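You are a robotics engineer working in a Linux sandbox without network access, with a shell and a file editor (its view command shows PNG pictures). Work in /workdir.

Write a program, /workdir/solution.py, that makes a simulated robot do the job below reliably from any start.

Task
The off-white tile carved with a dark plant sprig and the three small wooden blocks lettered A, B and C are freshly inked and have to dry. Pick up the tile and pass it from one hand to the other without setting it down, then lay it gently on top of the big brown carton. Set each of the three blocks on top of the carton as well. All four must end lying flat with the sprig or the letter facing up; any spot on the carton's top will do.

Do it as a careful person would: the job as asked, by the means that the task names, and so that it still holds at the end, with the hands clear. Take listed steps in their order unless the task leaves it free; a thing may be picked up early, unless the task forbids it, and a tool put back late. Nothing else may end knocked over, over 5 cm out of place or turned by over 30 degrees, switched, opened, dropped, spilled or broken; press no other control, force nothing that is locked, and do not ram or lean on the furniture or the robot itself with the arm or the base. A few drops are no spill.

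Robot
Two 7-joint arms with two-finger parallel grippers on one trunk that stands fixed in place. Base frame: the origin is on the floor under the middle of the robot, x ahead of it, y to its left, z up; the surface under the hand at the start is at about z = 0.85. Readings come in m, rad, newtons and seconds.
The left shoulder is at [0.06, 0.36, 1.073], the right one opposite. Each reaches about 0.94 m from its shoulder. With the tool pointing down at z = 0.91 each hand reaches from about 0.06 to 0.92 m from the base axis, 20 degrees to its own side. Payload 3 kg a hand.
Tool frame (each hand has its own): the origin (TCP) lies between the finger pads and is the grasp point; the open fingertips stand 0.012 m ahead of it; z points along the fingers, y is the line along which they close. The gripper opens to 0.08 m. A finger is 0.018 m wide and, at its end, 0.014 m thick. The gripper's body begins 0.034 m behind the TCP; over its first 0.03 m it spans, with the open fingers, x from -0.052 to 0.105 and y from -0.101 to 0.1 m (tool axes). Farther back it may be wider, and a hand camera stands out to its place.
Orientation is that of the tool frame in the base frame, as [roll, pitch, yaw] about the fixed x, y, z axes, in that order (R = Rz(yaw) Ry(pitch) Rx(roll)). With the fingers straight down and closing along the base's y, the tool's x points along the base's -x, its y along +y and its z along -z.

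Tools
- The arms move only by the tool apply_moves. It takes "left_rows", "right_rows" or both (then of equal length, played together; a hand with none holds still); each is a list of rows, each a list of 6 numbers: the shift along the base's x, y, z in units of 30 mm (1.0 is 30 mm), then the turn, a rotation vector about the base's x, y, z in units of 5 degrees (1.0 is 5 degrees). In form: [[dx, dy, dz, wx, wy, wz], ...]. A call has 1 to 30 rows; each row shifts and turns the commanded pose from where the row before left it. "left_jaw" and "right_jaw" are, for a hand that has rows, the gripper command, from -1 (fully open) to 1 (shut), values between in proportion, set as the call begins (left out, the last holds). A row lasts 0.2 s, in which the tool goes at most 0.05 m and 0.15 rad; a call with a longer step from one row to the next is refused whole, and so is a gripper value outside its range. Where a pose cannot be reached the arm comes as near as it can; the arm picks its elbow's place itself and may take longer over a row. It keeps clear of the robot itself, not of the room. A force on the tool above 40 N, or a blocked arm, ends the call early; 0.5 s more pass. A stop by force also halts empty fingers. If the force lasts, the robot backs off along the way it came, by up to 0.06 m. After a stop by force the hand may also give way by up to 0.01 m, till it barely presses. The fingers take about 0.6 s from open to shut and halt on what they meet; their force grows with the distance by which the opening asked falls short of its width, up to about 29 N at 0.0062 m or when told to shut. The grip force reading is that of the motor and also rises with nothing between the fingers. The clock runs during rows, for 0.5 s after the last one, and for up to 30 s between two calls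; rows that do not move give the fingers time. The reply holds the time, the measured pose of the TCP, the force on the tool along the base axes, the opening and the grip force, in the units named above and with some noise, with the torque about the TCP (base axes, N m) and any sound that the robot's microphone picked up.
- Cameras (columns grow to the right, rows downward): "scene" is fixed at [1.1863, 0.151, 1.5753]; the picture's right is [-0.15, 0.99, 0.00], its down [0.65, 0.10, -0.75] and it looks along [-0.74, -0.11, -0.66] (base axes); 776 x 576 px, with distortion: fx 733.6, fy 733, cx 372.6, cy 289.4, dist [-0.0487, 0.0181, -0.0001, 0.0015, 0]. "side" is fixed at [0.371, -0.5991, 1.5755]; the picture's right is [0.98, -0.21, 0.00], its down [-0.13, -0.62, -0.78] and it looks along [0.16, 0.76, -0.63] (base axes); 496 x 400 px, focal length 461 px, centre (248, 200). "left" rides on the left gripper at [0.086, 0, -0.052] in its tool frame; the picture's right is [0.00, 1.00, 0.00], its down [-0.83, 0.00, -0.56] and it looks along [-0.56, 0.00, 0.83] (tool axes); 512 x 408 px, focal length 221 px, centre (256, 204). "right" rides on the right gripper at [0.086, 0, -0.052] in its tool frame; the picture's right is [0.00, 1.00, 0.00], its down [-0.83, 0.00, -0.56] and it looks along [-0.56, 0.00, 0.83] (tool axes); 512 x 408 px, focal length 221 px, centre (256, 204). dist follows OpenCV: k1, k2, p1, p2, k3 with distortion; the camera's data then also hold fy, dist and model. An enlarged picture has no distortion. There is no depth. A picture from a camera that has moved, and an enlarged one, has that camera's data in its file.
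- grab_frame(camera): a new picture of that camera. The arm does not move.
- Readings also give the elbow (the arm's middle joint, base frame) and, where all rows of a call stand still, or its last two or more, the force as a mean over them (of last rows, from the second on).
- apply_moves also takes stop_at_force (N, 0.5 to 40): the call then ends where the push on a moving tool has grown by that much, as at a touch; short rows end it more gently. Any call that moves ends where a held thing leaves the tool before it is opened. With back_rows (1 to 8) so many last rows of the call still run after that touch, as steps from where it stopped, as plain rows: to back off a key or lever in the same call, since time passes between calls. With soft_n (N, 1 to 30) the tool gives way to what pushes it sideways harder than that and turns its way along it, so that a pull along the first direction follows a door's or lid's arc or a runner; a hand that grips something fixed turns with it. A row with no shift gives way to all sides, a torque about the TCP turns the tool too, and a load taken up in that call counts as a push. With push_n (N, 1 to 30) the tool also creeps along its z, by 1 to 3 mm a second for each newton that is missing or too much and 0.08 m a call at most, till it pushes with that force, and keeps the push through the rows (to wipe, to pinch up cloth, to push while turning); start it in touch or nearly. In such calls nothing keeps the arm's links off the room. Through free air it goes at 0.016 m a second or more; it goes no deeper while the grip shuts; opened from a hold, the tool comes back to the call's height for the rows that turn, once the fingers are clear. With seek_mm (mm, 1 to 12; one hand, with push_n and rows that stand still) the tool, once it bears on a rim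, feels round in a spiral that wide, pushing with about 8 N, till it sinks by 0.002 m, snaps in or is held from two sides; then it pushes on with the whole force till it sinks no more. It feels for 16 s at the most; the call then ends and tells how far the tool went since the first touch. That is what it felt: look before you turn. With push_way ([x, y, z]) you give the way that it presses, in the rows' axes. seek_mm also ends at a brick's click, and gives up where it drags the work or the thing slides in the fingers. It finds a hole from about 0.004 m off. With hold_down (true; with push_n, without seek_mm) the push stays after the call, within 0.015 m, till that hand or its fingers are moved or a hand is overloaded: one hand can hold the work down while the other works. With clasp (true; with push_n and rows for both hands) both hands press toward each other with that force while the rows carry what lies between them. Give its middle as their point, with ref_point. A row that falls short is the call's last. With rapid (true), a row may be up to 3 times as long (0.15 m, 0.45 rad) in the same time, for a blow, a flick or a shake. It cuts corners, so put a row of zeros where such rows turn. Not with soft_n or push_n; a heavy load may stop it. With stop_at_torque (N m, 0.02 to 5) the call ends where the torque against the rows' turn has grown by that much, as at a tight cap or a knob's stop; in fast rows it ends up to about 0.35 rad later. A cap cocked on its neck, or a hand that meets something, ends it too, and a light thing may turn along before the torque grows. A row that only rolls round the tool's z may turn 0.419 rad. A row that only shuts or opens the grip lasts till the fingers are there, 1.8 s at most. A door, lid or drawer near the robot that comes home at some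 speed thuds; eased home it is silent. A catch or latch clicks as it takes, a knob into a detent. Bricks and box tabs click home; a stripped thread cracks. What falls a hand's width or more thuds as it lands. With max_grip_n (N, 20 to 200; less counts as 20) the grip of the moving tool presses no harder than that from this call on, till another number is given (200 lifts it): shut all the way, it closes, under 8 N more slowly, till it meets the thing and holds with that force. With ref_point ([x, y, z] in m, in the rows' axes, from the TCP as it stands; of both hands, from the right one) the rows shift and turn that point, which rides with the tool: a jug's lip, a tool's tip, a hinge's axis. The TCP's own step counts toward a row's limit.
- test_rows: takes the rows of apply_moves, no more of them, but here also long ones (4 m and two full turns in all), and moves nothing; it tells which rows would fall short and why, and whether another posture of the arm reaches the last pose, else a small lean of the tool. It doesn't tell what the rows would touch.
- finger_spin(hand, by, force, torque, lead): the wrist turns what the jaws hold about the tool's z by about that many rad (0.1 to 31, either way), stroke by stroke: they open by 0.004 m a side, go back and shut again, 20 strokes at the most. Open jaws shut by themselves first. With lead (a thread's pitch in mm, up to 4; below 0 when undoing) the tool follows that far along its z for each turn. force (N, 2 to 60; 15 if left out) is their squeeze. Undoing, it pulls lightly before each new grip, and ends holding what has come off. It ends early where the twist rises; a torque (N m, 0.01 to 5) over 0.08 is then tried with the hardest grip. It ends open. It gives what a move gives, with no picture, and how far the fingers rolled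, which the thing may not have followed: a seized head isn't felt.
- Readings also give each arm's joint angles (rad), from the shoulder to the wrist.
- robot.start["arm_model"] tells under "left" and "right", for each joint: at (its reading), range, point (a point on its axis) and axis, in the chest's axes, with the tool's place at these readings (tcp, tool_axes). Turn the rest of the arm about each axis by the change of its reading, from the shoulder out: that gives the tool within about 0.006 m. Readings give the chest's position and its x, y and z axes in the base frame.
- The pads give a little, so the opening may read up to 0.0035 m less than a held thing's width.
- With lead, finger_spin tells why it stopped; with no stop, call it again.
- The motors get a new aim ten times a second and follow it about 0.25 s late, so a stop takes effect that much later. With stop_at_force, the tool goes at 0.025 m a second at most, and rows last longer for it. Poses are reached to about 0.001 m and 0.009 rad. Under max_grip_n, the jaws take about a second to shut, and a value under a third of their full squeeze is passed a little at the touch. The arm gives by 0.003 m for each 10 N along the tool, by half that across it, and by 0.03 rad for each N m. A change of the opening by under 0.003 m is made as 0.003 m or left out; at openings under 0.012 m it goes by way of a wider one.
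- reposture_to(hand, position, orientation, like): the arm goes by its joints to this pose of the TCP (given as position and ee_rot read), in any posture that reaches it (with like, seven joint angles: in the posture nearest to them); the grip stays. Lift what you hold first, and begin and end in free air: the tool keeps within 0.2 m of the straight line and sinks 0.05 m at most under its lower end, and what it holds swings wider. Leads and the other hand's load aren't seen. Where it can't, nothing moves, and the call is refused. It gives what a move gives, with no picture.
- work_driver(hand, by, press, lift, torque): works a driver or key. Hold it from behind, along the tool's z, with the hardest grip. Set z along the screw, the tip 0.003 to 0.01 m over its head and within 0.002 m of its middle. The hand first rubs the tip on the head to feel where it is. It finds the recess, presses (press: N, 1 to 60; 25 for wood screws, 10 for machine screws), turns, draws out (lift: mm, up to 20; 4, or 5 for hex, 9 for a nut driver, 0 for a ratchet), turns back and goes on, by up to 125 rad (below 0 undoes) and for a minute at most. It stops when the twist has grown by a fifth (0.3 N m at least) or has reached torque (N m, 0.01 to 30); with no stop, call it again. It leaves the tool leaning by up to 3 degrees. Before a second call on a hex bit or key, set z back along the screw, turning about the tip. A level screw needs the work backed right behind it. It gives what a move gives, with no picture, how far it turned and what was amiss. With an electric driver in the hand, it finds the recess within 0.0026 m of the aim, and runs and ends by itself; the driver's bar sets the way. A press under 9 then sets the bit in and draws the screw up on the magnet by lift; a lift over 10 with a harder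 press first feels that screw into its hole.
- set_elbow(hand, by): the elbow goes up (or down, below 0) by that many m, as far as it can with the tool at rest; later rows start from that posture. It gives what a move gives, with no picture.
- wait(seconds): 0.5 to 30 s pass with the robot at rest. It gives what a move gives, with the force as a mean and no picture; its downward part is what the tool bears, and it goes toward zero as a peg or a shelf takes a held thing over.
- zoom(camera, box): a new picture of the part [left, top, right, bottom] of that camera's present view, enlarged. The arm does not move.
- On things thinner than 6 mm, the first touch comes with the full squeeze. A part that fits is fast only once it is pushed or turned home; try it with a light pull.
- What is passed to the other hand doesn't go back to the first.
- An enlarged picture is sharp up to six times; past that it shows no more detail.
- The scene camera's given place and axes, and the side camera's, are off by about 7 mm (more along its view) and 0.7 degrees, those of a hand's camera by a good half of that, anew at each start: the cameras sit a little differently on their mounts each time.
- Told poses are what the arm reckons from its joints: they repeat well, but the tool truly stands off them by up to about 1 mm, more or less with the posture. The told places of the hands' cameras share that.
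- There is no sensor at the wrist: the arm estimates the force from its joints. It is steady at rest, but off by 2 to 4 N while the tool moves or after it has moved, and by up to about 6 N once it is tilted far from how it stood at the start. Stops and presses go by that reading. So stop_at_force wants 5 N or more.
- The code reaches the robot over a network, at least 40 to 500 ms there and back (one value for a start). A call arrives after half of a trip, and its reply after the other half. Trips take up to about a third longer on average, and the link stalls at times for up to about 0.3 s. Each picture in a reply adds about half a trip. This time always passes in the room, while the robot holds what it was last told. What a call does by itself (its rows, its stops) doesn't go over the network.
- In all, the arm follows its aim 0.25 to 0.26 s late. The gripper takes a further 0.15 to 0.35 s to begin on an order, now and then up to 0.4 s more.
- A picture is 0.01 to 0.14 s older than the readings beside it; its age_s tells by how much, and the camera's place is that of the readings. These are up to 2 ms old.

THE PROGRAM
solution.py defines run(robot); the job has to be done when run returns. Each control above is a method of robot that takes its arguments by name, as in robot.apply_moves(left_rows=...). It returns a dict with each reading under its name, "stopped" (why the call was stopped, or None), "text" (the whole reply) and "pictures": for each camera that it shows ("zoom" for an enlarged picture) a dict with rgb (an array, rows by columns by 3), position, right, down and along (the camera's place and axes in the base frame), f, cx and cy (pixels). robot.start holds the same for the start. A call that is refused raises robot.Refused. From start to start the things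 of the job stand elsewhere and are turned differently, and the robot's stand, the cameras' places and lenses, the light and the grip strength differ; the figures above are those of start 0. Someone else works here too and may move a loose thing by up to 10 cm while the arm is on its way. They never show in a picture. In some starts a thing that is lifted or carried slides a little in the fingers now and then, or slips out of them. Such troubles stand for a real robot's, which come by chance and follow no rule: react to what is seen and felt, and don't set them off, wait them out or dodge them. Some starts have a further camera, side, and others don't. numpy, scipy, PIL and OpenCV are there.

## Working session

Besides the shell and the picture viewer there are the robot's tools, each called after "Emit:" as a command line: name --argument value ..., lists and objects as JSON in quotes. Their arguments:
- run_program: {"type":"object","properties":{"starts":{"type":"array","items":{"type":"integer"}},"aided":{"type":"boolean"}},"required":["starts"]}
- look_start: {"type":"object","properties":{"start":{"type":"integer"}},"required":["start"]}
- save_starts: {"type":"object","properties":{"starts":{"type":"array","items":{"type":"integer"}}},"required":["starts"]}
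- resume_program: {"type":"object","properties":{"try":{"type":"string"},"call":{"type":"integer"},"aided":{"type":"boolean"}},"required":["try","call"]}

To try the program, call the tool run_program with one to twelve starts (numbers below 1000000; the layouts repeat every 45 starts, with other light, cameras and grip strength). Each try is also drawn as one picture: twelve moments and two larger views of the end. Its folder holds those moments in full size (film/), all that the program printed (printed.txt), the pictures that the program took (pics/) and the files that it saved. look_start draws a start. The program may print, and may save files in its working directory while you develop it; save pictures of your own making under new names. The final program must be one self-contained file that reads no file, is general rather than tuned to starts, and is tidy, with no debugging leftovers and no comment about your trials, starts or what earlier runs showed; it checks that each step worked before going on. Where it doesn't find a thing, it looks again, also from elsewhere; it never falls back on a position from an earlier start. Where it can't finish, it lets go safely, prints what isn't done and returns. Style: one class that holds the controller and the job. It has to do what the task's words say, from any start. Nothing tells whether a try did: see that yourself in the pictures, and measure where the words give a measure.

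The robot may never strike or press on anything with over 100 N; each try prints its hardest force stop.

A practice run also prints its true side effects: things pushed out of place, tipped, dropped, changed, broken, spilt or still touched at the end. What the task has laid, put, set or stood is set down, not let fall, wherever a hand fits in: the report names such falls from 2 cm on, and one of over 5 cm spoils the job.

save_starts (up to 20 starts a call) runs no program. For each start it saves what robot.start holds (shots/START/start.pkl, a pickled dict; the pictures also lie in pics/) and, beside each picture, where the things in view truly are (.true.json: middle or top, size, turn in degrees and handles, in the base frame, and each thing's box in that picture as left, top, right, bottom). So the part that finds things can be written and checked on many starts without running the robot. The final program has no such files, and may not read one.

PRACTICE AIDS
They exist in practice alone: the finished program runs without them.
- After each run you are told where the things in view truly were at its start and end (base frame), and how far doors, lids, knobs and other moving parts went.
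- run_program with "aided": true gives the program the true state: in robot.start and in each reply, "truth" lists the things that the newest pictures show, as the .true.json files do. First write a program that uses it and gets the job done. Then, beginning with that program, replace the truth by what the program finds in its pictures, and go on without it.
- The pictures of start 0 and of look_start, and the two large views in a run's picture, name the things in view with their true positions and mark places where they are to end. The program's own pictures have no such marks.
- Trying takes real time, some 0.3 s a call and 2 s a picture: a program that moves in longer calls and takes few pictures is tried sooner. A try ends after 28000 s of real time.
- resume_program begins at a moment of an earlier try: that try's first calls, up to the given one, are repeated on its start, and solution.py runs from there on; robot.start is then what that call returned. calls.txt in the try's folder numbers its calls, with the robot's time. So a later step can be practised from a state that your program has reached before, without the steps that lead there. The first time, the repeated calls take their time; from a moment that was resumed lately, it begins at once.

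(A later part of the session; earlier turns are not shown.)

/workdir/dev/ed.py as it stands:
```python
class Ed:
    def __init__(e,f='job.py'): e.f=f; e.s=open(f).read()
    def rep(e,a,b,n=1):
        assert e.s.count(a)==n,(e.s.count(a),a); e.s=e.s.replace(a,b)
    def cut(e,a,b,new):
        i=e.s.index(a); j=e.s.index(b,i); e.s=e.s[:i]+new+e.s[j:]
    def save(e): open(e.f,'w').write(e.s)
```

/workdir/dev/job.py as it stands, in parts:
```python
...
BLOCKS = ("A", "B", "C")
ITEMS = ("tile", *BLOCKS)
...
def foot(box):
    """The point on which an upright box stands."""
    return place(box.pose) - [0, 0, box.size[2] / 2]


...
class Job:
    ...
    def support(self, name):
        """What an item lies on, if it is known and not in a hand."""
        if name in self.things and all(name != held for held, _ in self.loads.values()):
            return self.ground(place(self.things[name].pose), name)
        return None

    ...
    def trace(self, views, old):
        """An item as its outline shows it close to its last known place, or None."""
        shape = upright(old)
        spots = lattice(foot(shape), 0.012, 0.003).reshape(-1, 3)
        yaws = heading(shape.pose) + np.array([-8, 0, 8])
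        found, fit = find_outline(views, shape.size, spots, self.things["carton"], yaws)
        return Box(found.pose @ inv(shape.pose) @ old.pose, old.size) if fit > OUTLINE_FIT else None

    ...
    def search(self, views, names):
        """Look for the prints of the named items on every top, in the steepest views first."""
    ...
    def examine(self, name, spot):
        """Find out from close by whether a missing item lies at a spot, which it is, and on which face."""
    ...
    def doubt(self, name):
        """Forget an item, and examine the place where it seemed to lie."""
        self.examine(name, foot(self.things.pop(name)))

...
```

```bash
cd /workdir/dev && python ends.py 044; cat ends.py; cat ../runs/044_start335/calls.txt | cut -c1-150 | awk 'NR>60' | head -170
```

```text
import sys, glob, json, cv2, numpy as np
run=sys.argv[1]; tiles=[]
for d in sorted(glob.glob(f'/workdir/runs/{run}_start*')):
    p=sorted(glob.glob(d+'/pics/*_*.png'), key=lambda s:int(s.split('/')[-1].split('_')[0]))[-1]
    j=json.load(open(p[:-4]+'.json')); im=cv2.imread(p)
    pos=np.array(j['position']); R=np.array([j['right'],j['down'],j['along']]).T
    f=j.get('f') or j.get('focal'); cx=j['cx']; cy=j['cy']
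    g=np.linspace(-0.21,0.21,320); y,x=np.meshgrid(-g,-g)
    P=np.stack([0.76+x,-0.15+y,1.07+0*x],-1); L=(P-pos)@R
    m=(f*L[...,:2]/L[...,2:]+[cx,cy]).astype(np.float32)
    t=cv2.remap(im,m,None,cv2.INTER_CUBIC)
    cv2.putText(t,d.split('start')[-1],(5,20),0,0.7,(255,255,255),2); tiles.append(t)
while len(tiles)%4: tiles.append(0*tiles[0])
cv2.imwrite('/workdir/dev/ends.png',np.vstack([np.hstack(tiles[i:i+4]) for i in range(0,len(tiles),4)]))
61 127.9 s apply_moves
62 128.1 s grab_frame
63 128.5 s grab_frame
64 130.8 s apply_moves
65 131.0 s grab_frame
66 131.4 s grab_frame
67 134.1 s apply_moves
68 136.2 s apply_moves
69 136.5 s grab_frame
70 142.5 s apply_moves
71 143.6 s apply_moves
72 147.6 s apply_moves
73 147.8 s grab_frame
74 149.8 s apply_moves
75 152.1 s apply_moves
76 154.0 s apply_moves
77 155.7 s apply_moves
78 162.7 s apply_moves
79 162.9 s grab_frame
80 164.6 s apply_moves
81 168.7 s apply_moves
82 170.0 s apply_moves
83 171.6 s apply_moves
84 171.8 s grab_frame
85 176.6 s apply_moves
86 179.7 s apply_moves
87 180.0 s grab_frame
88 181.8 s apply_moves
89 184.2 s apply_moves
90 186.1 s apply_moves
91 189.2 s apply_moves
92 196.5 s apply_moves
93 200.2 s apply_moves
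94 201.6 s apply_moves
95 201.8 s grab_frame
96 203.8 s apply_moves
97 207.7 s apply_moves
98 208.8 s apply_moves
99 210.3 s apply_moves
100 210.6 s grab_frame
101 216.0 s apply_moves
102 216.3 s grab_frame
103 217.9 s apply_moves
104 220.3 s apply_moves
105 222.3 s apply_moves
106 224.7 s apply_moves
107 229.5 s apply_moves
108 229.8 s grab_frame
109 231.4 s apply_moves
110 235.1 s apply_moves
111 236.4 s apply_moves
112 238.0 s apply_moves
113 238.2 s grab_frame
114 244.3 s apply_moves
115 248.2 s apply_moves
116 248.4 s grab_frame
117 250.1 s apply_moves
118 252.4 s apply_moves
119 254.2 s apply_moves
120 255.7 s apply_moves
121 257.4 s apply_moves
122 261.5 s apply_moves
123 263.4 s apply_moves
124 263.6 s grab_frame
125 265.4 s apply_moves
126 265.6 s grab_frame
127 268.7 s apply_moves
128 268.9 s grab_frame
129 270.7 s apply_moves
130 271.0 s grab_frame
131 273.4 s apply_moves
132 273.6 s grab_frame
133 299.6 s apply_moves
134 300.7 s apply_moves
135 300.9 s grab_frame
136 305.0 s apply_moves
137 305.3 s grab_frame
138 307.9 s apply_moves
139 308.1 s grab_frame
140 319.8 s apply_moves
141 320.0 s grab_frame
142 323.9 s apply_moves
143 324.1 s grab_frame
144 328.1 s apply_moves
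145 328.5 s grab_frame
146 349.7 s apply_moves
147 349.9 s grab_frame
148 352.4 s apply_moves
149 352.6 s grab_frame
150 358.2 s apply_moves
151 362.3 s apply_moves
152 362.6 s grab_frame
153 366.5 s apply_moves
154 366.8 s grab_frame
155 372.5 s apply_moves
156 372.7 s grab_frame
157 382.5 s apply_moves
158 385.6 s apply_moves
159 385.9 s grab_frame
160 388.5 s apply_moves
161 388.7 s grab_frame
162 392.9 s apply_moves
163 393.2 s grab_frame
164 399.9 s apply_moves
165 403.7 s apply_moves
166 403.9 s grab_frame
167 407.2 s apply_moves
168 407.5 s grab_frame
169 412.4 s apply_moves
170 412.6 s grab_frame
171 422.8 s reposture_to
172 424.6 s reposture_to
173 425.6 s apply_moves
174 428.8 s apply_moves
175 429.0 s grab_frame
176 431.4 s apply_moves
177 431.6 s grab_frame
178 435.7 s apply_moves
179 436.0 s grab_frame
180 441.4 s apply_moves
181 442.5 s apply_moves
182 445.6 s apply_moves
183 445.8 s grab_frame
184 448.3 s apply_moves
185 448.6 s grab_frame
186 468.6 s apply_moves
187 468.8 s grab_frame
188 471.7 s apply_moves
189 471.9 s grab_frame
190 484.2 s apply_moves
191 489.8 s apply_moves
192 490.0 s grab_frame
193 494.4 s apply_moves
194 494.6 s grab_frame
195 496.2 s apply_moves
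196 498.6 s apply_moves
197 500.0 s apply_moves
198 502.2 s apply_moves
199 503.3 s apply_moves
200 510.1 s apply_moves
201 510.4 s grab_frame
202 512.5 s apply_moves
203 513.6 s apply_moves
204 517.6 s apply_moves
205 519.0 s apply_moves
206 520.5 s apply_moves
207 520.8 s grab_frame
208 523.2 s apply_moves
209 523.5 s grab_frame
210 527.6 s reposture_to
211 530.8 s reposture_to
212 531.7 s apply_moves
```

View /workdir/dev/ends.png

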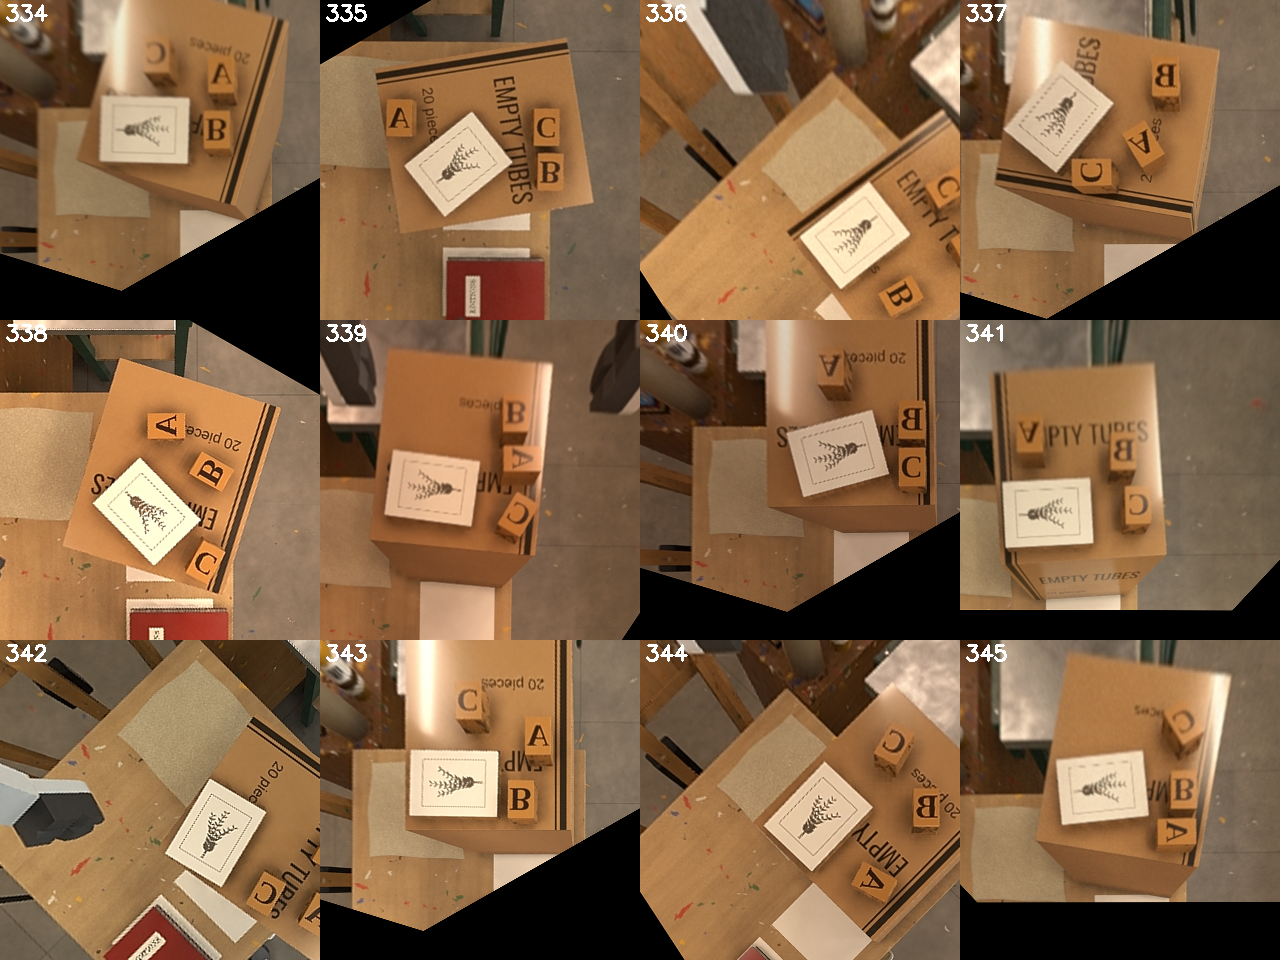

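```bash
cd /workdir/dev && cat > ends2.py <<'EOF'
import sys, glob, json, cv2, numpy as np
tiles=[]
for a in sys.argv[1:]:
    d=glob.glob(f'/workdir/runs/{a}')[0]
    p=sorted(glob.glob(d+'/pics/*_*.png'), key=lambda s:int(s.split('/')[-1].split('_')[0]))[-1]
    im=cv2.imread(p); im=cv2.resize(im,(640,510),interpolation=cv2.INTER_CUBIC)
    cv2.putText(im,a,(5,20),0,0.7,(255,255,255),2); tiles.append(im)
cv2.imwrite('/workdir/dev/o2.png',np.hstack(tiles))
EOF
python ends2.py 044_start336 044_start342; ls ../runs/044_start335/pics | grep png | tr '\n' ' '; cat pm.py
```

```text
000_left.png 000_right.png 000_scene.png 000_side.png 005_right.png 007_right.png 010_left.png 012_left.png 014_left.png 017_left.png 020_left.png 023_left.png 026_left.png 030_left.png 039_left.png 047_left.png 060_right.png 062_right.png 070_right.png 076_left.png 080_left.png 081_right.png 084_left.png 085_right.png 088_left.png 093_right.png 101_right.png 107_right.png 110_left.png 120_left.png 126_left.png 128_left.png 135_left.png 141_left.png 145_right.png 154_right.png 156_right.png 158_left.png 160_left.png 162_left.png 166_right.png 168_right.png 170_right.png 173_right.png 175_right.png 177_right.png 180_right.png 182_right.png 185_left.png 187_left.png 190_left.png 193_right.png 195_right.png 198_right.png 201_left.png 203_left.png 205_left.png 211_right.png 213_right.png 215_right.png 220_left.png 222_left.png 224_left.png 227_left.png 230_right.png 232_right.png 240_right.png 246_right.png 248_right.png import sys,cv2,numpy as np
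run,cols=sys.argv[1],int(sys.argv[2]); import glob
ims=[]
for n in sys.argv[3:]:
    p=glob.glob(f'/workdir/runs/{run}/pics/{int(n):03d}_*.png')[0]; im=cv2.imread(p)
    im=cv2.resize(im,(1280//cols,1280//cols*408//512),interpolation=cv2.INTER_AREA); cv2.putText(im,n,(5,20),0,0.7,(0,255,255),2); ims.append(im)
while len(ims)%cols: ims.append(0*ims[0])
cv2.imwrite('/workdir/dev/o.png',np.vstack([np.hstack(ims[i:i+cols]) for i in range(0,len(ims),cols)]))
```

View /workdir/dev/o2.png

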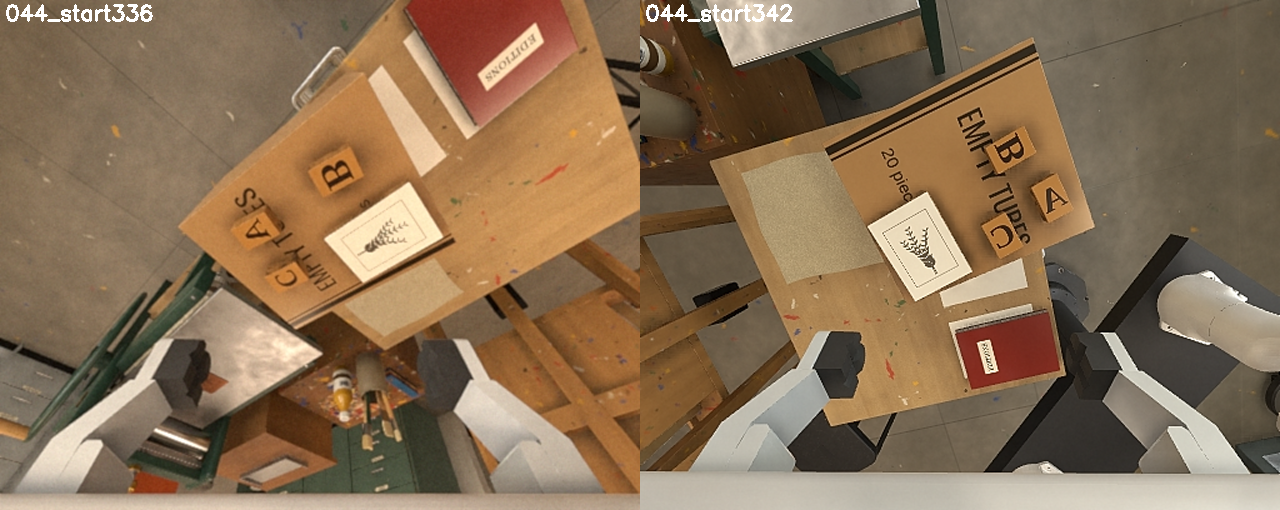

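View /workdir/runs/044_start335/film.png

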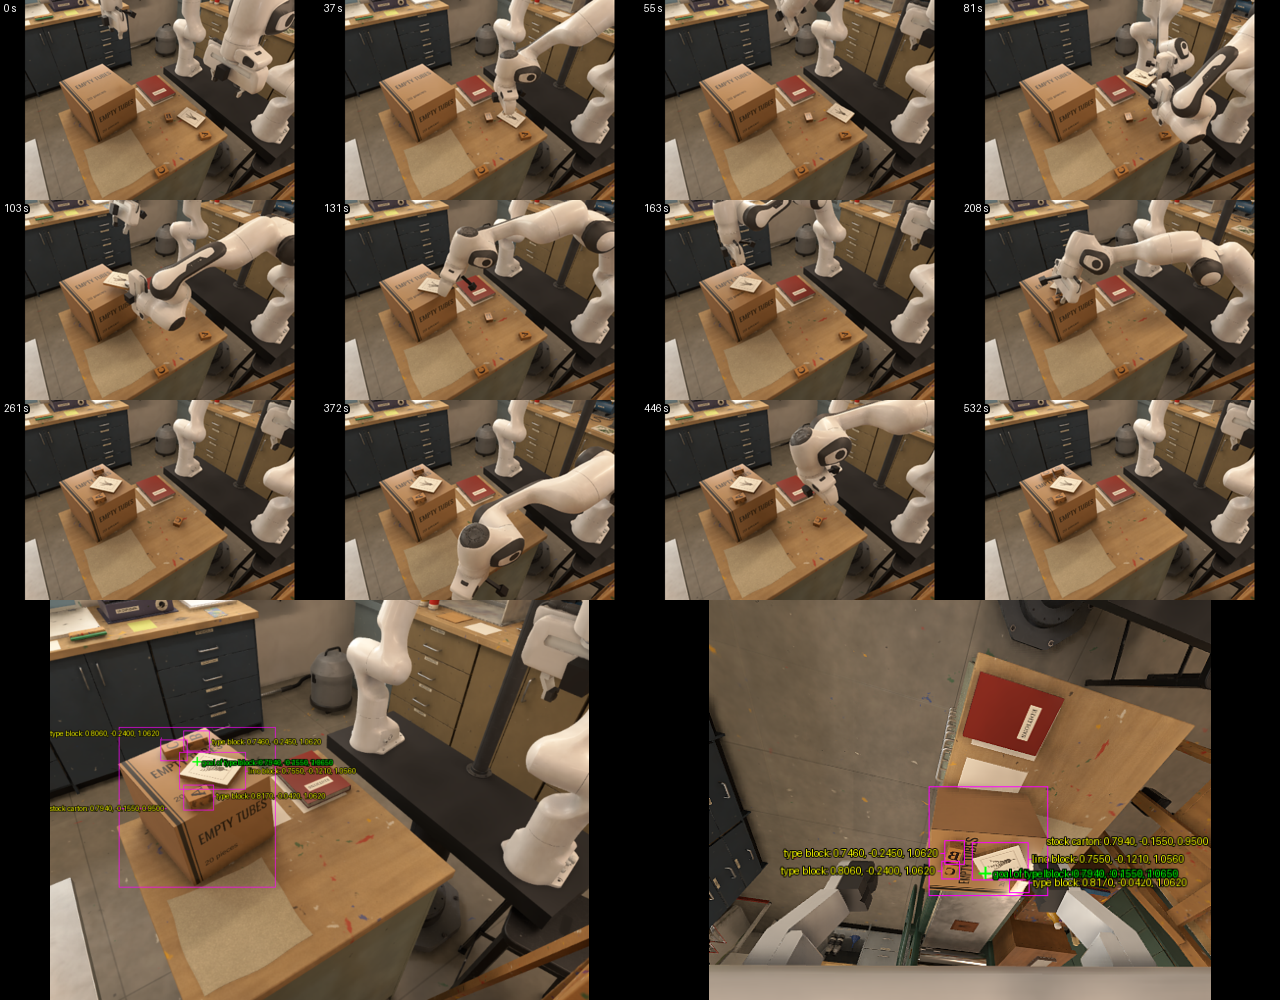

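```bash
cd /workdir/dev && python pm.py 044_start335 4 126 128 135 141 145 154 156 158 160 162 166 168; grep -n "futile" job.py; sed -n '/def locate/,/def approach/p' job.py | head -150
```

```text
668:        self.futile = []     # spots where a hand reached for a block in vain
1133:        sham = sum(norm(tried - foot(shape)) < 0.025 for tried in self.futile) > 2
1552:        self.futile.append(foot(upright(self.things[name])))
1556:        self.futile.pop()
    def locate(self, name):
        """Take a close look at an item, from one place after another until it shows."""
        views = self.look_round(place(self.things[name].pose), 0.25)
        if not any(self.notice(view, [name]) for view in views):
            raise RuntimeError(f"{name} isn't where it should be")

    def check_carton(self, views, anywhere=False):
        """Find the carton in some views; where it was, unless it shows much better elsewhere."""
        old = self.things.get("carton")
        middle, reach = (CARTON_SIDE, 0.3) if anywhere else (place(top(old)), 0.12)
        finds = find_cartons(views, middle, reach, 5)
        if old:
            finds = [(box, fit - 0.2 * (norm(place(box.pose - old.pose)) > 0.02))
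                     for box, fit in finds + find_cartons(views, place(top(old)), 0.01, 1)]
        box, fit = best_of(finds)
        if fit < CARTON_FIT:
            raise RuntimeError("the carton isn't to be seen")
        self.things["carton"] = box

    def look_at_carton(self, hand):
        view = self.look_at(hand, place(top(self.things["carton"])), 0.36)
        self.check_carton([view])
        return view

    def search(self, views, names):
        """Look for the prints of the named items on every top, in the steepest views first."""
        carton = self.things["carton"]
        for name in names:
            best = LIKENESS[name] + 0.03  # other lettering passes for a print more easily from afar
            for under, box in self.tops(name).items():
                middle = place(top(box)) + [0, 0, SIZES[name][2]]
                for view in sorted(views, key=lambda view: -steepness(view, top(box))):
                    if best < LIKENESS[name] + 0.07:
                        found, likeness = find_print(view, name, middle, norm(box.size[:2]) / 2)
                        if (likeness > best and self.ground(place(found.pose), name) == under
                                and not hidden(place(top(found)), place(view.pose), carton)):
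                            best, self.things[name] = likeness, found

    def search_plain(self, views, examined):
        """Look for the bare wood of missing items that lie on another face, and examine such places."""
        carton = self.things["carton"]
        for name in 2 * self.missing():
            for under, box in self.tops(name).items():
                spots = place(top(box) @ frame(*spots_on(box, 0.004, 0.003)))
                solid = [other for other in self.clutter(under, ()) if other.size[2] > 0.01]
                free = np.min([gap(spots, other, 2) for other in solid], 0) > 0.008
                free &= cdist(spots, examined).min(1) > 0.03
                if under == "table":
                    free &= ruddy(views, spots, carton)
                if name not in self.things and free.any():
                    shape, fit = find_plain(views, name, spots[free], carton)
                    if fit > OUTLINE_FIT:
                        examined.append(foot(shape))
                        self.examine(name, foot(shape))

    def examine(self, name, spot):
        """Find out from close by whether a missing item lies at a spot, which it is, and on which face."""
        alike, views = [other for other in ITEMS if SIZES[other][0] == SIZES[name][0]
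                        and not (other in self.things and faces_up(self.things[other]))], []
        for view in self.look_round(spot + [0, 0, 0.015], 0.2):
            views.append(view)
            middle = spot + [0, 0, SIZES[name][2]]
            other, box, likeness = best_of((other, *find_print(view, other, middle, 0.04, expected=True))
                                           for other in alike)
            if likeness > LIKENESS[name]:
                return self.enter(other, box, name)
        if not views:
            return
        spots = lattice(spot, 0.024, 0.003).reshape(-1, 3)
        shape, fit = find_plain(views, name, spots, self.things["carton"])
        taken = any(gap(place(shape.pose), box) < 0 for box in self.things.values())
        sham = sum(norm(tried - foot(shape)) < 0.025 for tried in self.futile) > 2
        if fit > OUTLINE_FIT and not taken and not sham:
            other, box, _ = best_of((other, box, letter_evidence(views, other, box) + 0.01 * (other == name))
                                    for other in alike for box in ways_to_lie(shape, other))
            self.enter(other, box, name)
            print(f"{other} doesn't lie with its print up")

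    def doubt(self, name):
        """Forget an item, and examine the place where it seemed to lie."""
        self.examine(name, foot(self.things.pop(name)))

    def enter(self, name, box, spare):
        """Note an item; a block that bore its name only by guess gets the spare name instead."""
        if name in self.things:
            self.things[spare] = self.things[name]
        self.things[name] = box

    def missing(self):
        return [name for name in ITEMS if name not in self.things]

    def gauge(self, table):
        """Take over a table, with its near edge measured from close by."""
        self.things["table"] = table
        self.keep_out = Box(table.pose @ frame(0, table.size[1] / 2 + 0.35, 0.5), np.array([0.66, 0.2, 2]))
        edge = top(table) @ frame(-table.size[0] / 2, 0.1)
        view = self.look_at("left", place(edge @ frame(0.05)), 0.25)
        self.things["table"] = Box(fit_edge(view, edge) @ inv(edge) @ table.pose, table.size)

    def find_furniture(self):
        """Find the carton, the book and the table, and give the views that were taken for it."""
        views = {hand: [] for hand in OTHER}
        self.rest(*OTHER)
        for hand, lookouts in LOOKOUTS.items():
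            for lookout in lookouts:
                self.travel(hand, with_lens_at(*lookout)[None])
                views[hand].append(self.snap(hand))
            self.rest(hand)
        every = views["left"] + views["right"]
        self.check_carton(views["right"], anywhere=True)
        middle = AHEAD + [0, 0, SIZES["book"][2]]
        (book, fit), = find_boxes(every, SIZES["book"], middle, 0.35, 0.008, redness)
        if fit > 0.3:
            self.things["book"] = book
        if "table" not in self.things:
            bears = [place(box.pose) for box in self.things.values()]
            (table, _), = find_boxes(every, SIZES["table"], AHEAD, 0.15, 0.01, warmth, bears=bears)
            self.gauge(table)
        return every

    def survey(self):
        """Find everything afresh, from closer by if the overview doesn't show it."""
        every = self.find_furniture()
        table, carton, tile = (self.things.get(name) for name in ("table", "carton", "tile"))
        self.things = {name: box for name, box in self.things.items() if name not in ITEMS}
        self.search(every, ["tile"])
        if tile and "tile" not in self.things and self.trace(every, tile):
            self.things["tile"] = tile  # a fallen block may cover its print
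        self.search(every, BLOCKS)
        for name in BLOCKS:
            if name not in self.placed and self.support(name) == "carton":
                self.doubt(name)  # it may be the carton's own lettering
        examined = [np.zeros(3)]
        self.search_plain(every, examined)
        for point in (*place(top(table) @ frame(*spots_on(table, 0.3, 0.15))), place(top(carton))):
            if self.missing() and gap(point + [0, 0, 0.04], carton) > 0.03:
                more = list(self.look_round(point, 0.33, 2))
                self.search(more, self.missing())
                if more:
                    self.search_plain(more, examined)
        if not self.sheets and "tile" in self.things:
            self.sheets = find_sheets(every, table, self.things["tile"])

    def missed_again(self, name):
        """Note that a last look didn't bear out an item's place; tell whether that was so there before."""
        before, self.missed[name] = self.missed.get(name), self.things[name].pose
        return before is not None and span(before, self.missed[name], 0.06) < 0.012

    def approach(self, hand, name, plan, opening, watcher):
```

View /workdir/dev/o.png

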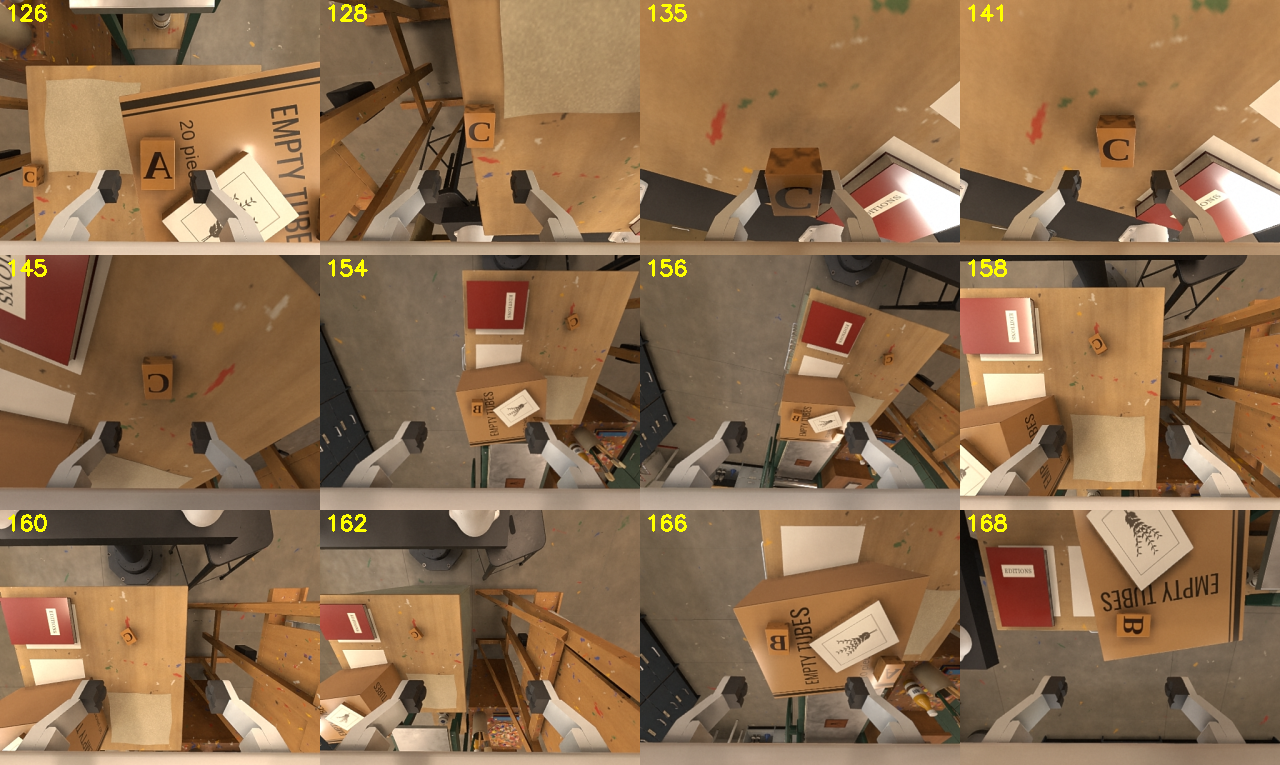

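```bash
cd /workdir/dev && python pm.py 044_start335 5 170 173 175 177 180 182 185 187 190 193 195 198 201 203 205 211 213 215 220 222; sed -n '/def approach/,/def plan_push/p' job.py | head -40; sed -n '/    def step(self)/,$p' job.py; sed -n '/def notice/,/def locate/p' job.py
```

```text
    def approach(self, hand, name, plan, opening, watcher):
        """Go up to an item, look at it once more, and fit the plan's steps to it; None if it has moved."""
        planned = self.things[name].pose
        self.begin(hand, plan, opening)
        near = [other for other in ITEMS if other != name and self.support(other) == "table"]
        if name not in self.notice(self.snap(watcher), [name, *near]):
            if not self.missed_again(name):
                raise RuntimeError(f"{name} doesn't show where it was")
        if span(planned, self.things[name].pose, 0.06) > 0.01:
            print(f"{name} has moved")
            return None
        return self.things[name].pose @ inv(planned) @ plan.steps

    # ------------------------------------------------------------ the tile

    def pinch_options(self, tiles, room, skews):
        """For each pose of the tile on the table, the right hand's best plan to pinch it."""
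        way, skew = choices(np.arange(0, 360, 5), skews)
        grips = pinches(tiles, way, skew)
        ready, drawn_in = grips @ frame(z=-0.045), grips @ frame(z=0.03)
        steps = sequence(frame(z=0.15) @ ready, ready, grips, frame(z=0.03) @ grips,
                         frame(z=0.05) @ drawn_in, frame(z=0.15) @ drawn_in)
        tips = gap(apply(grips, TIPS), self.things["table"], 2).min(-1)
        behind = apply(inv(grips) @ tiles[:, None], place(rim(SIZES["tile"], 0.1)))[..., 2].min(-1)
        extra = 0.012 * np.abs(way % 180 - 90) + 0.02 * np.abs(skew) + 100 * np.maximum(0.012 - tips, 0)
        extra[(tips < room) | (behind < -0.027)] = np.inf
        plans = self.options("right", steps.reshape(-1, *steps.shape[2:]), PINCH_OPENING, extra.ravel(),
                             touch="tile", room=0.002, rival=self.resting["left"])
        return [cheapest(plans[i:i + len(way)]) for i in range(0, len(plans), len(way))]

    def push_tracks(self, tile):
        """Ways over the table (start, via, end) that leave the tile ready to be pinched, and costs.

        The last and dearest ones only bring it to where it has more room.
        """
        table, others = self.things["table"], self.clutter("table", ITEMS)
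        inside, along = choices((0.015, 0.02, 0.026), np.arange(-0.1, 0.21, 0.02))
        spots = place(top(table) @ frame(inside - table.size[0] / 2, along, tile.size[2] / 2))
        ends = frame(*spots.T, heading(tile.pose))
        free = footprint_gaps(ends, tile.size, others).min(1) > 0.008
    def step(self):
        """Do what is next, and tell whether anything is left to do."""
        carrying = {name: hand for hand, (name, _) in self.loads.items()}
        blocks = [name for name in self.undone() if name in BLOCKS and name in self.things]
        if carrying.get("tile") == "right":
            self.hand_over()
        elif "tile" in carrying:
            self.lay_tile()
        elif carrying:
            self.set_block(*carrying.values(), [])
        elif self.support("tile") == "table":
            self.pick_tile()
        elif self.support("tile") == "carton" and self.astray("tile"):
            self.push_tile_in()
        elif blocks:
            self.pick_block(blocks)
        elif self.missing():
            self.searches += 1
            if self.searches == SEARCHES:
                return False
            raise RuntimeError(f"{' and '.join(self.missing())} can't be found")
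        else:
            self.inspect()
            return any(name in BLOCKS or self.astray(name) for name in self.undone())
        return True

    def let_go(self, hand):
        """Put what a hand still holds back on the table, and bring the hand to rest."""
        if hand in self.loads and self.loads[hand][0] == "tile":
            self.lay_down(hand, self.plan_laying(hand, "table"))
        elif hand in self.loads:
            self.set_block(hand, [])
        self.rest(hand)

    def work(self):
        """Go on step by step; after any trouble, get clear and look at everything again."""
        troubles, handled, stale = 0, 0, True
        for _ in range(5 * PATIENCE):
            try:
                if handled < troubles:
                    handled = troubles
                    for hand in OTHER:
                        if place(self.tool(hand))[2] < CARTON_TOP + 0.04:
                            self.back_off(hand)
                if stale and not self.loads:
                    self.survey()
                    stale = False
                if not self.step():
                    break
            except self.faults as trouble:
                print(f"Trouble: {trouble}")
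                self.aims = {hand: self.tool(hand) for hand in OTHER}
                troubles, stale = troubles + 1, True
                if troubles == PATIENCE:
                    break
        for hand in OTHER:
            try:
                self.let_go(hand)
            except self.faults as trouble:
                print(f"Trouble: {trouble}")
        undone = ", ".join(self.undone())
        print(f"Not on the carton as asked: {undone}" if undone else "All four lie on the carton.")


def run(robot):
    Job(robot).work()
    def notice(self, view, names):
        """Bring the named items up to date from a view, and tell which of them it shows."""
        seen = []
        for name in names:
            box = self.recognise(view, name)
            if box is None:
                continue
            seen.append(name)
            close = norm(place(view.pose) - place(box.pose)) < 0.36
            if close or span(self.things[name].pose, box.pose, 0.06) > 0.008:
                self.things[name] = box
            for hand, (load, _) in self.loads.items():
                if load == name:
                    self.loads[hand] = name, inv(self.aims[hand]) @ self.things[name].pose
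        return seen

    def locate(self, name):
```

View /workdir/dev/o.png

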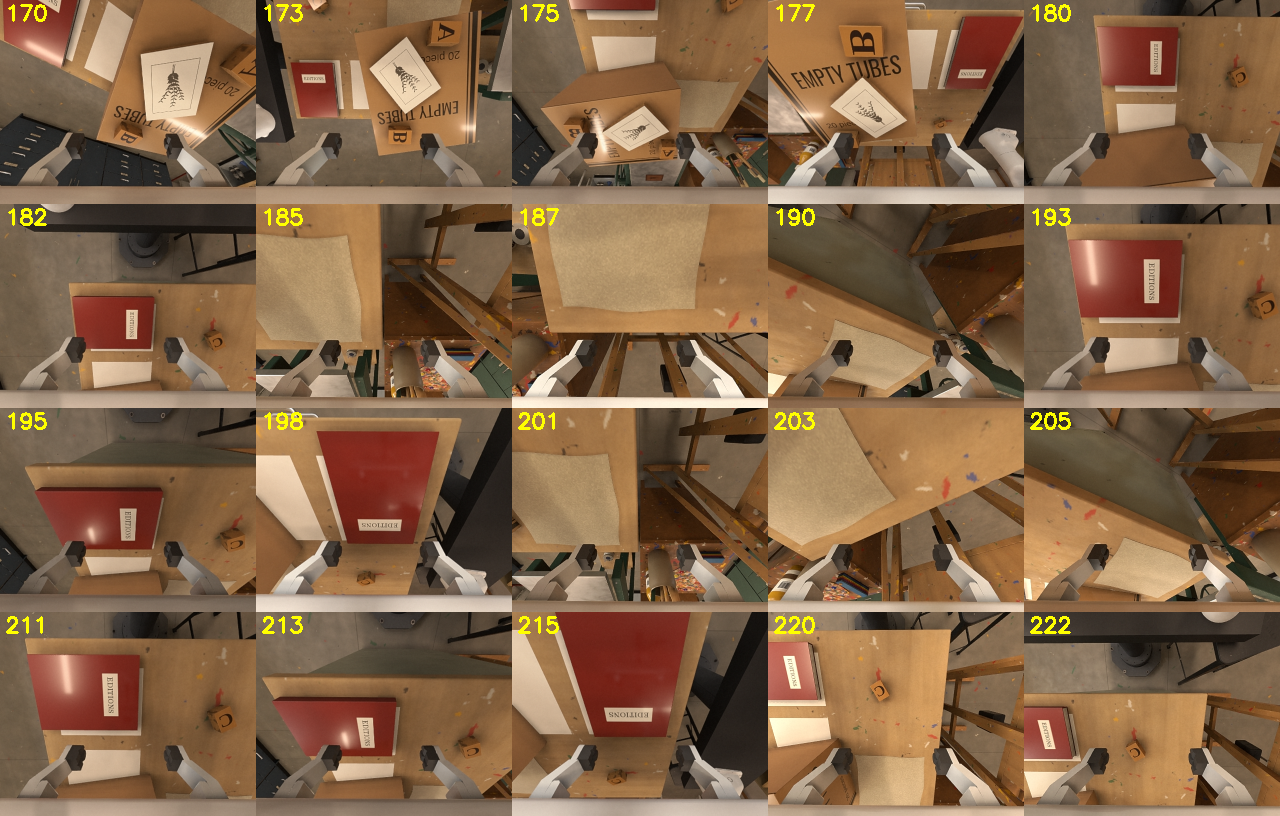

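```bash
cd /workdir/dev && cat > /tmp/e.py <<'EOF'
from ed import Ed
e=Ed()
e.rep('''        table, carton, tile = (self.things.get(name) for name in ("table", "carton", "tile"))
        self.things = {name: box for name, box in self.things.items() if name not in ITEMS}
        self.search(every, ["tile"])
        if tile and "tile" not in self.things and self.trace(every, tile):
            self.things["tile"] = tile  # a fallen block may cover its print
        self.search(every, BLOCKS)
        for name in BLOCKS:
            if name not in self.placed and self.support(name) == "carton":
                self.doubt(name)  # it may be the carton's own lettering
''','''        table, carton = self.things["table"], self.things["carton"]
        former = {name: self.things.pop(name) for name in ITEMS if name in self.things}
        self.search(every, ["tile"])
        if "tile" in former and "tile" not in self.things and self.trace(every, former["tile"]):
            self.things["tile"] = former["tile"]  # a fallen block may cover its print
        self.search(every, BLOCKS)
        for name in BLOCKS:
            if name not in self.placed and self.support(name) == "carton":
                self.doubt(name)  # it may be the carton's own lettering
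            elif name in self.placed and name in former and name not in self.things:
                self.examine(name, foot(former[name]))
''')
e.save()
EOF
PYTHONPATH=.:$PYTHONPATH python /tmp/e.py; sed -n '/def survey/,/def missed_again/p' job.py; grep -n "def foot" -A4 job.py; grep -n "def upright" -A8 job.py; grep -n "def look_round" -A28 job.py; grep -n "def support" -A8 job.py; awk 'length>110' job.py; timeout 200 python mock.py 7 | tail -2
```

```text
    def survey(self):
        """Find everything afresh, from closer by if the overview doesn't show it."""
        every = self.find_furniture()
        table, carton = self.things["table"], self.things["carton"]
        former = {name: self.things.pop(name) for name in ITEMS if name in self.things}
        self.search(every, ["tile"])
        if "tile" in former and "tile" not in self.things and self.trace(every, former["tile"]):
            self.things["tile"] = former["tile"]  # a fallen block may cover its print
        self.search(every, BLOCKS)
        for name in BLOCKS:
            if name not in self.placed and self.support(name) == "carton":
                self.doubt(name)  # it may be the carton's own lettering
            elif name in self.placed and name in former and name not in self.things:
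                self.examine(name, foot(former[name]))
        examined = [np.zeros(3)]
        self.search_plain(every, examined)
        for point in (*place(top(table) @ frame(*spots_on(table, 0.3, 0.15))), place(top(carton))):
            if self.missing() and gap(point + [0, 0, 0.04], carton) > 0.03:
                more = list(self.look_round(point, 0.33, 2))
                self.search(more, self.missing())
                if more:
                    self.search_plain(more, examined)
        if not self.sheets and "tile" in self.things:
            self.sheets = find_sheets(every, table, self.things["tile"])

    def missed_again(self, name):
156:def foot(box):
157-    """The point on which an upright box stands."""
158-    return place(box.pose) - [0, 0, box.size[2] / 2]
159-
160-
--
205:def footprint_gaps(poses, size, boxes):
206-    """How far a thing at each of the poses is from each of the boxes, as seen from above."""
207-    points = apply(poses, np.vstack([place(rim(size, 0.025)), np.zeros(3)]))
208-    corners = [apply(inv(poses) @ box.pose, place(rim(box.size, np.inf))) for box in boxes]
209-    return np.minimum(np.stack([gap(points, box, 2).min(-1) for box in boxes], -1),
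166:def upright(box):
167-    """The same box, with its axes renamed so that z is the one that points up."""
168-    turn = max(face_turns(), key=lambda turn: (box.pose @ turn)[2, 2])
169-    return Box(box.pose @ turn, np.abs(box.size @ turn[:3, :3]))
170-
171-
172-def faces_up(box):
173-    return box.pose[2, 2] > 0.9
174-
1010:    def look_round(self, point, distance, count=3):
1011-        """Views of a point from one side after another, by the nearer free hand that gets there."""
1012-        views = []
1013-        for hand in sorted(set(OTHER) - set(self.loads), key=lambda hand: self.distance(hand, point)):
1014-            other = OTHER[hand]
1015-            rival = self.joints(other) if other in self.loads else self.resting[other]
1016-            while len(views) < count:
1017-                goals, cost = self.viewpoints(hand, point, distance, views)
1018-                plan = cheapest(self.options(hand, goals[:, None], WIDE_OPEN, cost, rival=rival))
1019-                if np.isinf(plan.cost):
1020-                    break
1021-                self.rest(*{other} - set(self.loads))
1022-                self.travel(hand, plan.steps)
1023-                views.append(self.snap(hand))
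1024-                yield views[-1]
1025-
1026-    def trace(self, views, old):
1027-        """An item as its outline shows it close to its last known place, or None."""
1028-        shape = upright(old)
1029-        spots = lattice(foot(shape), 0.012, 0.003).reshape(-1, 3)
1030-        yaws = heading(shape.pose) + np.array([-8, 0, 8])
1031-        found, fit = find_outline(views, shape.size, spots, self.things["carton"], yaws)
1032-        return Box(found.pose @ inv(shape.pose) @ old.pose, old.size) if fit > OUTLINE_FIT else None
1033-
1034-    def recognise(self, view, name):
1035-        """An item as a view shows it near its last known place, or None; its outline backs a faint print."""
1036-        old = self.things[name]
1037-        if not faces_up(old):
1038-            return self.trace([view], old)
951:    def support(self, name):
952-        """What an item lies on, if it is known and not in a hand."""
953-        if name in self.things and all(name != held for held, _ in self.loads.values()):
954-            return self.ground(place(self.things[name].pose), name)
955-        return None
956-
957-    def margin(self, name):
958-        """How far the whole of an item lies inside the edges of the carton's top."""
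959-        return -gap(apply(self.things[name].pose, hull(SIZES[name])), self.things["carton"], 2).max()
7 cpu 27 sim 223 calls 86 slack 0.05 P P99/26 r:tile(1) l:tile(-175) lay(-85,39) L in16 r:A >c r:C >c l:B >t ~lR2 r:B >c ~rR2 | All four lie on the carton.
```

```bash
cd /workdir/dev && cp job.py job_v15.py && cp job.py ../solution.py
```

```text
(no output)
```

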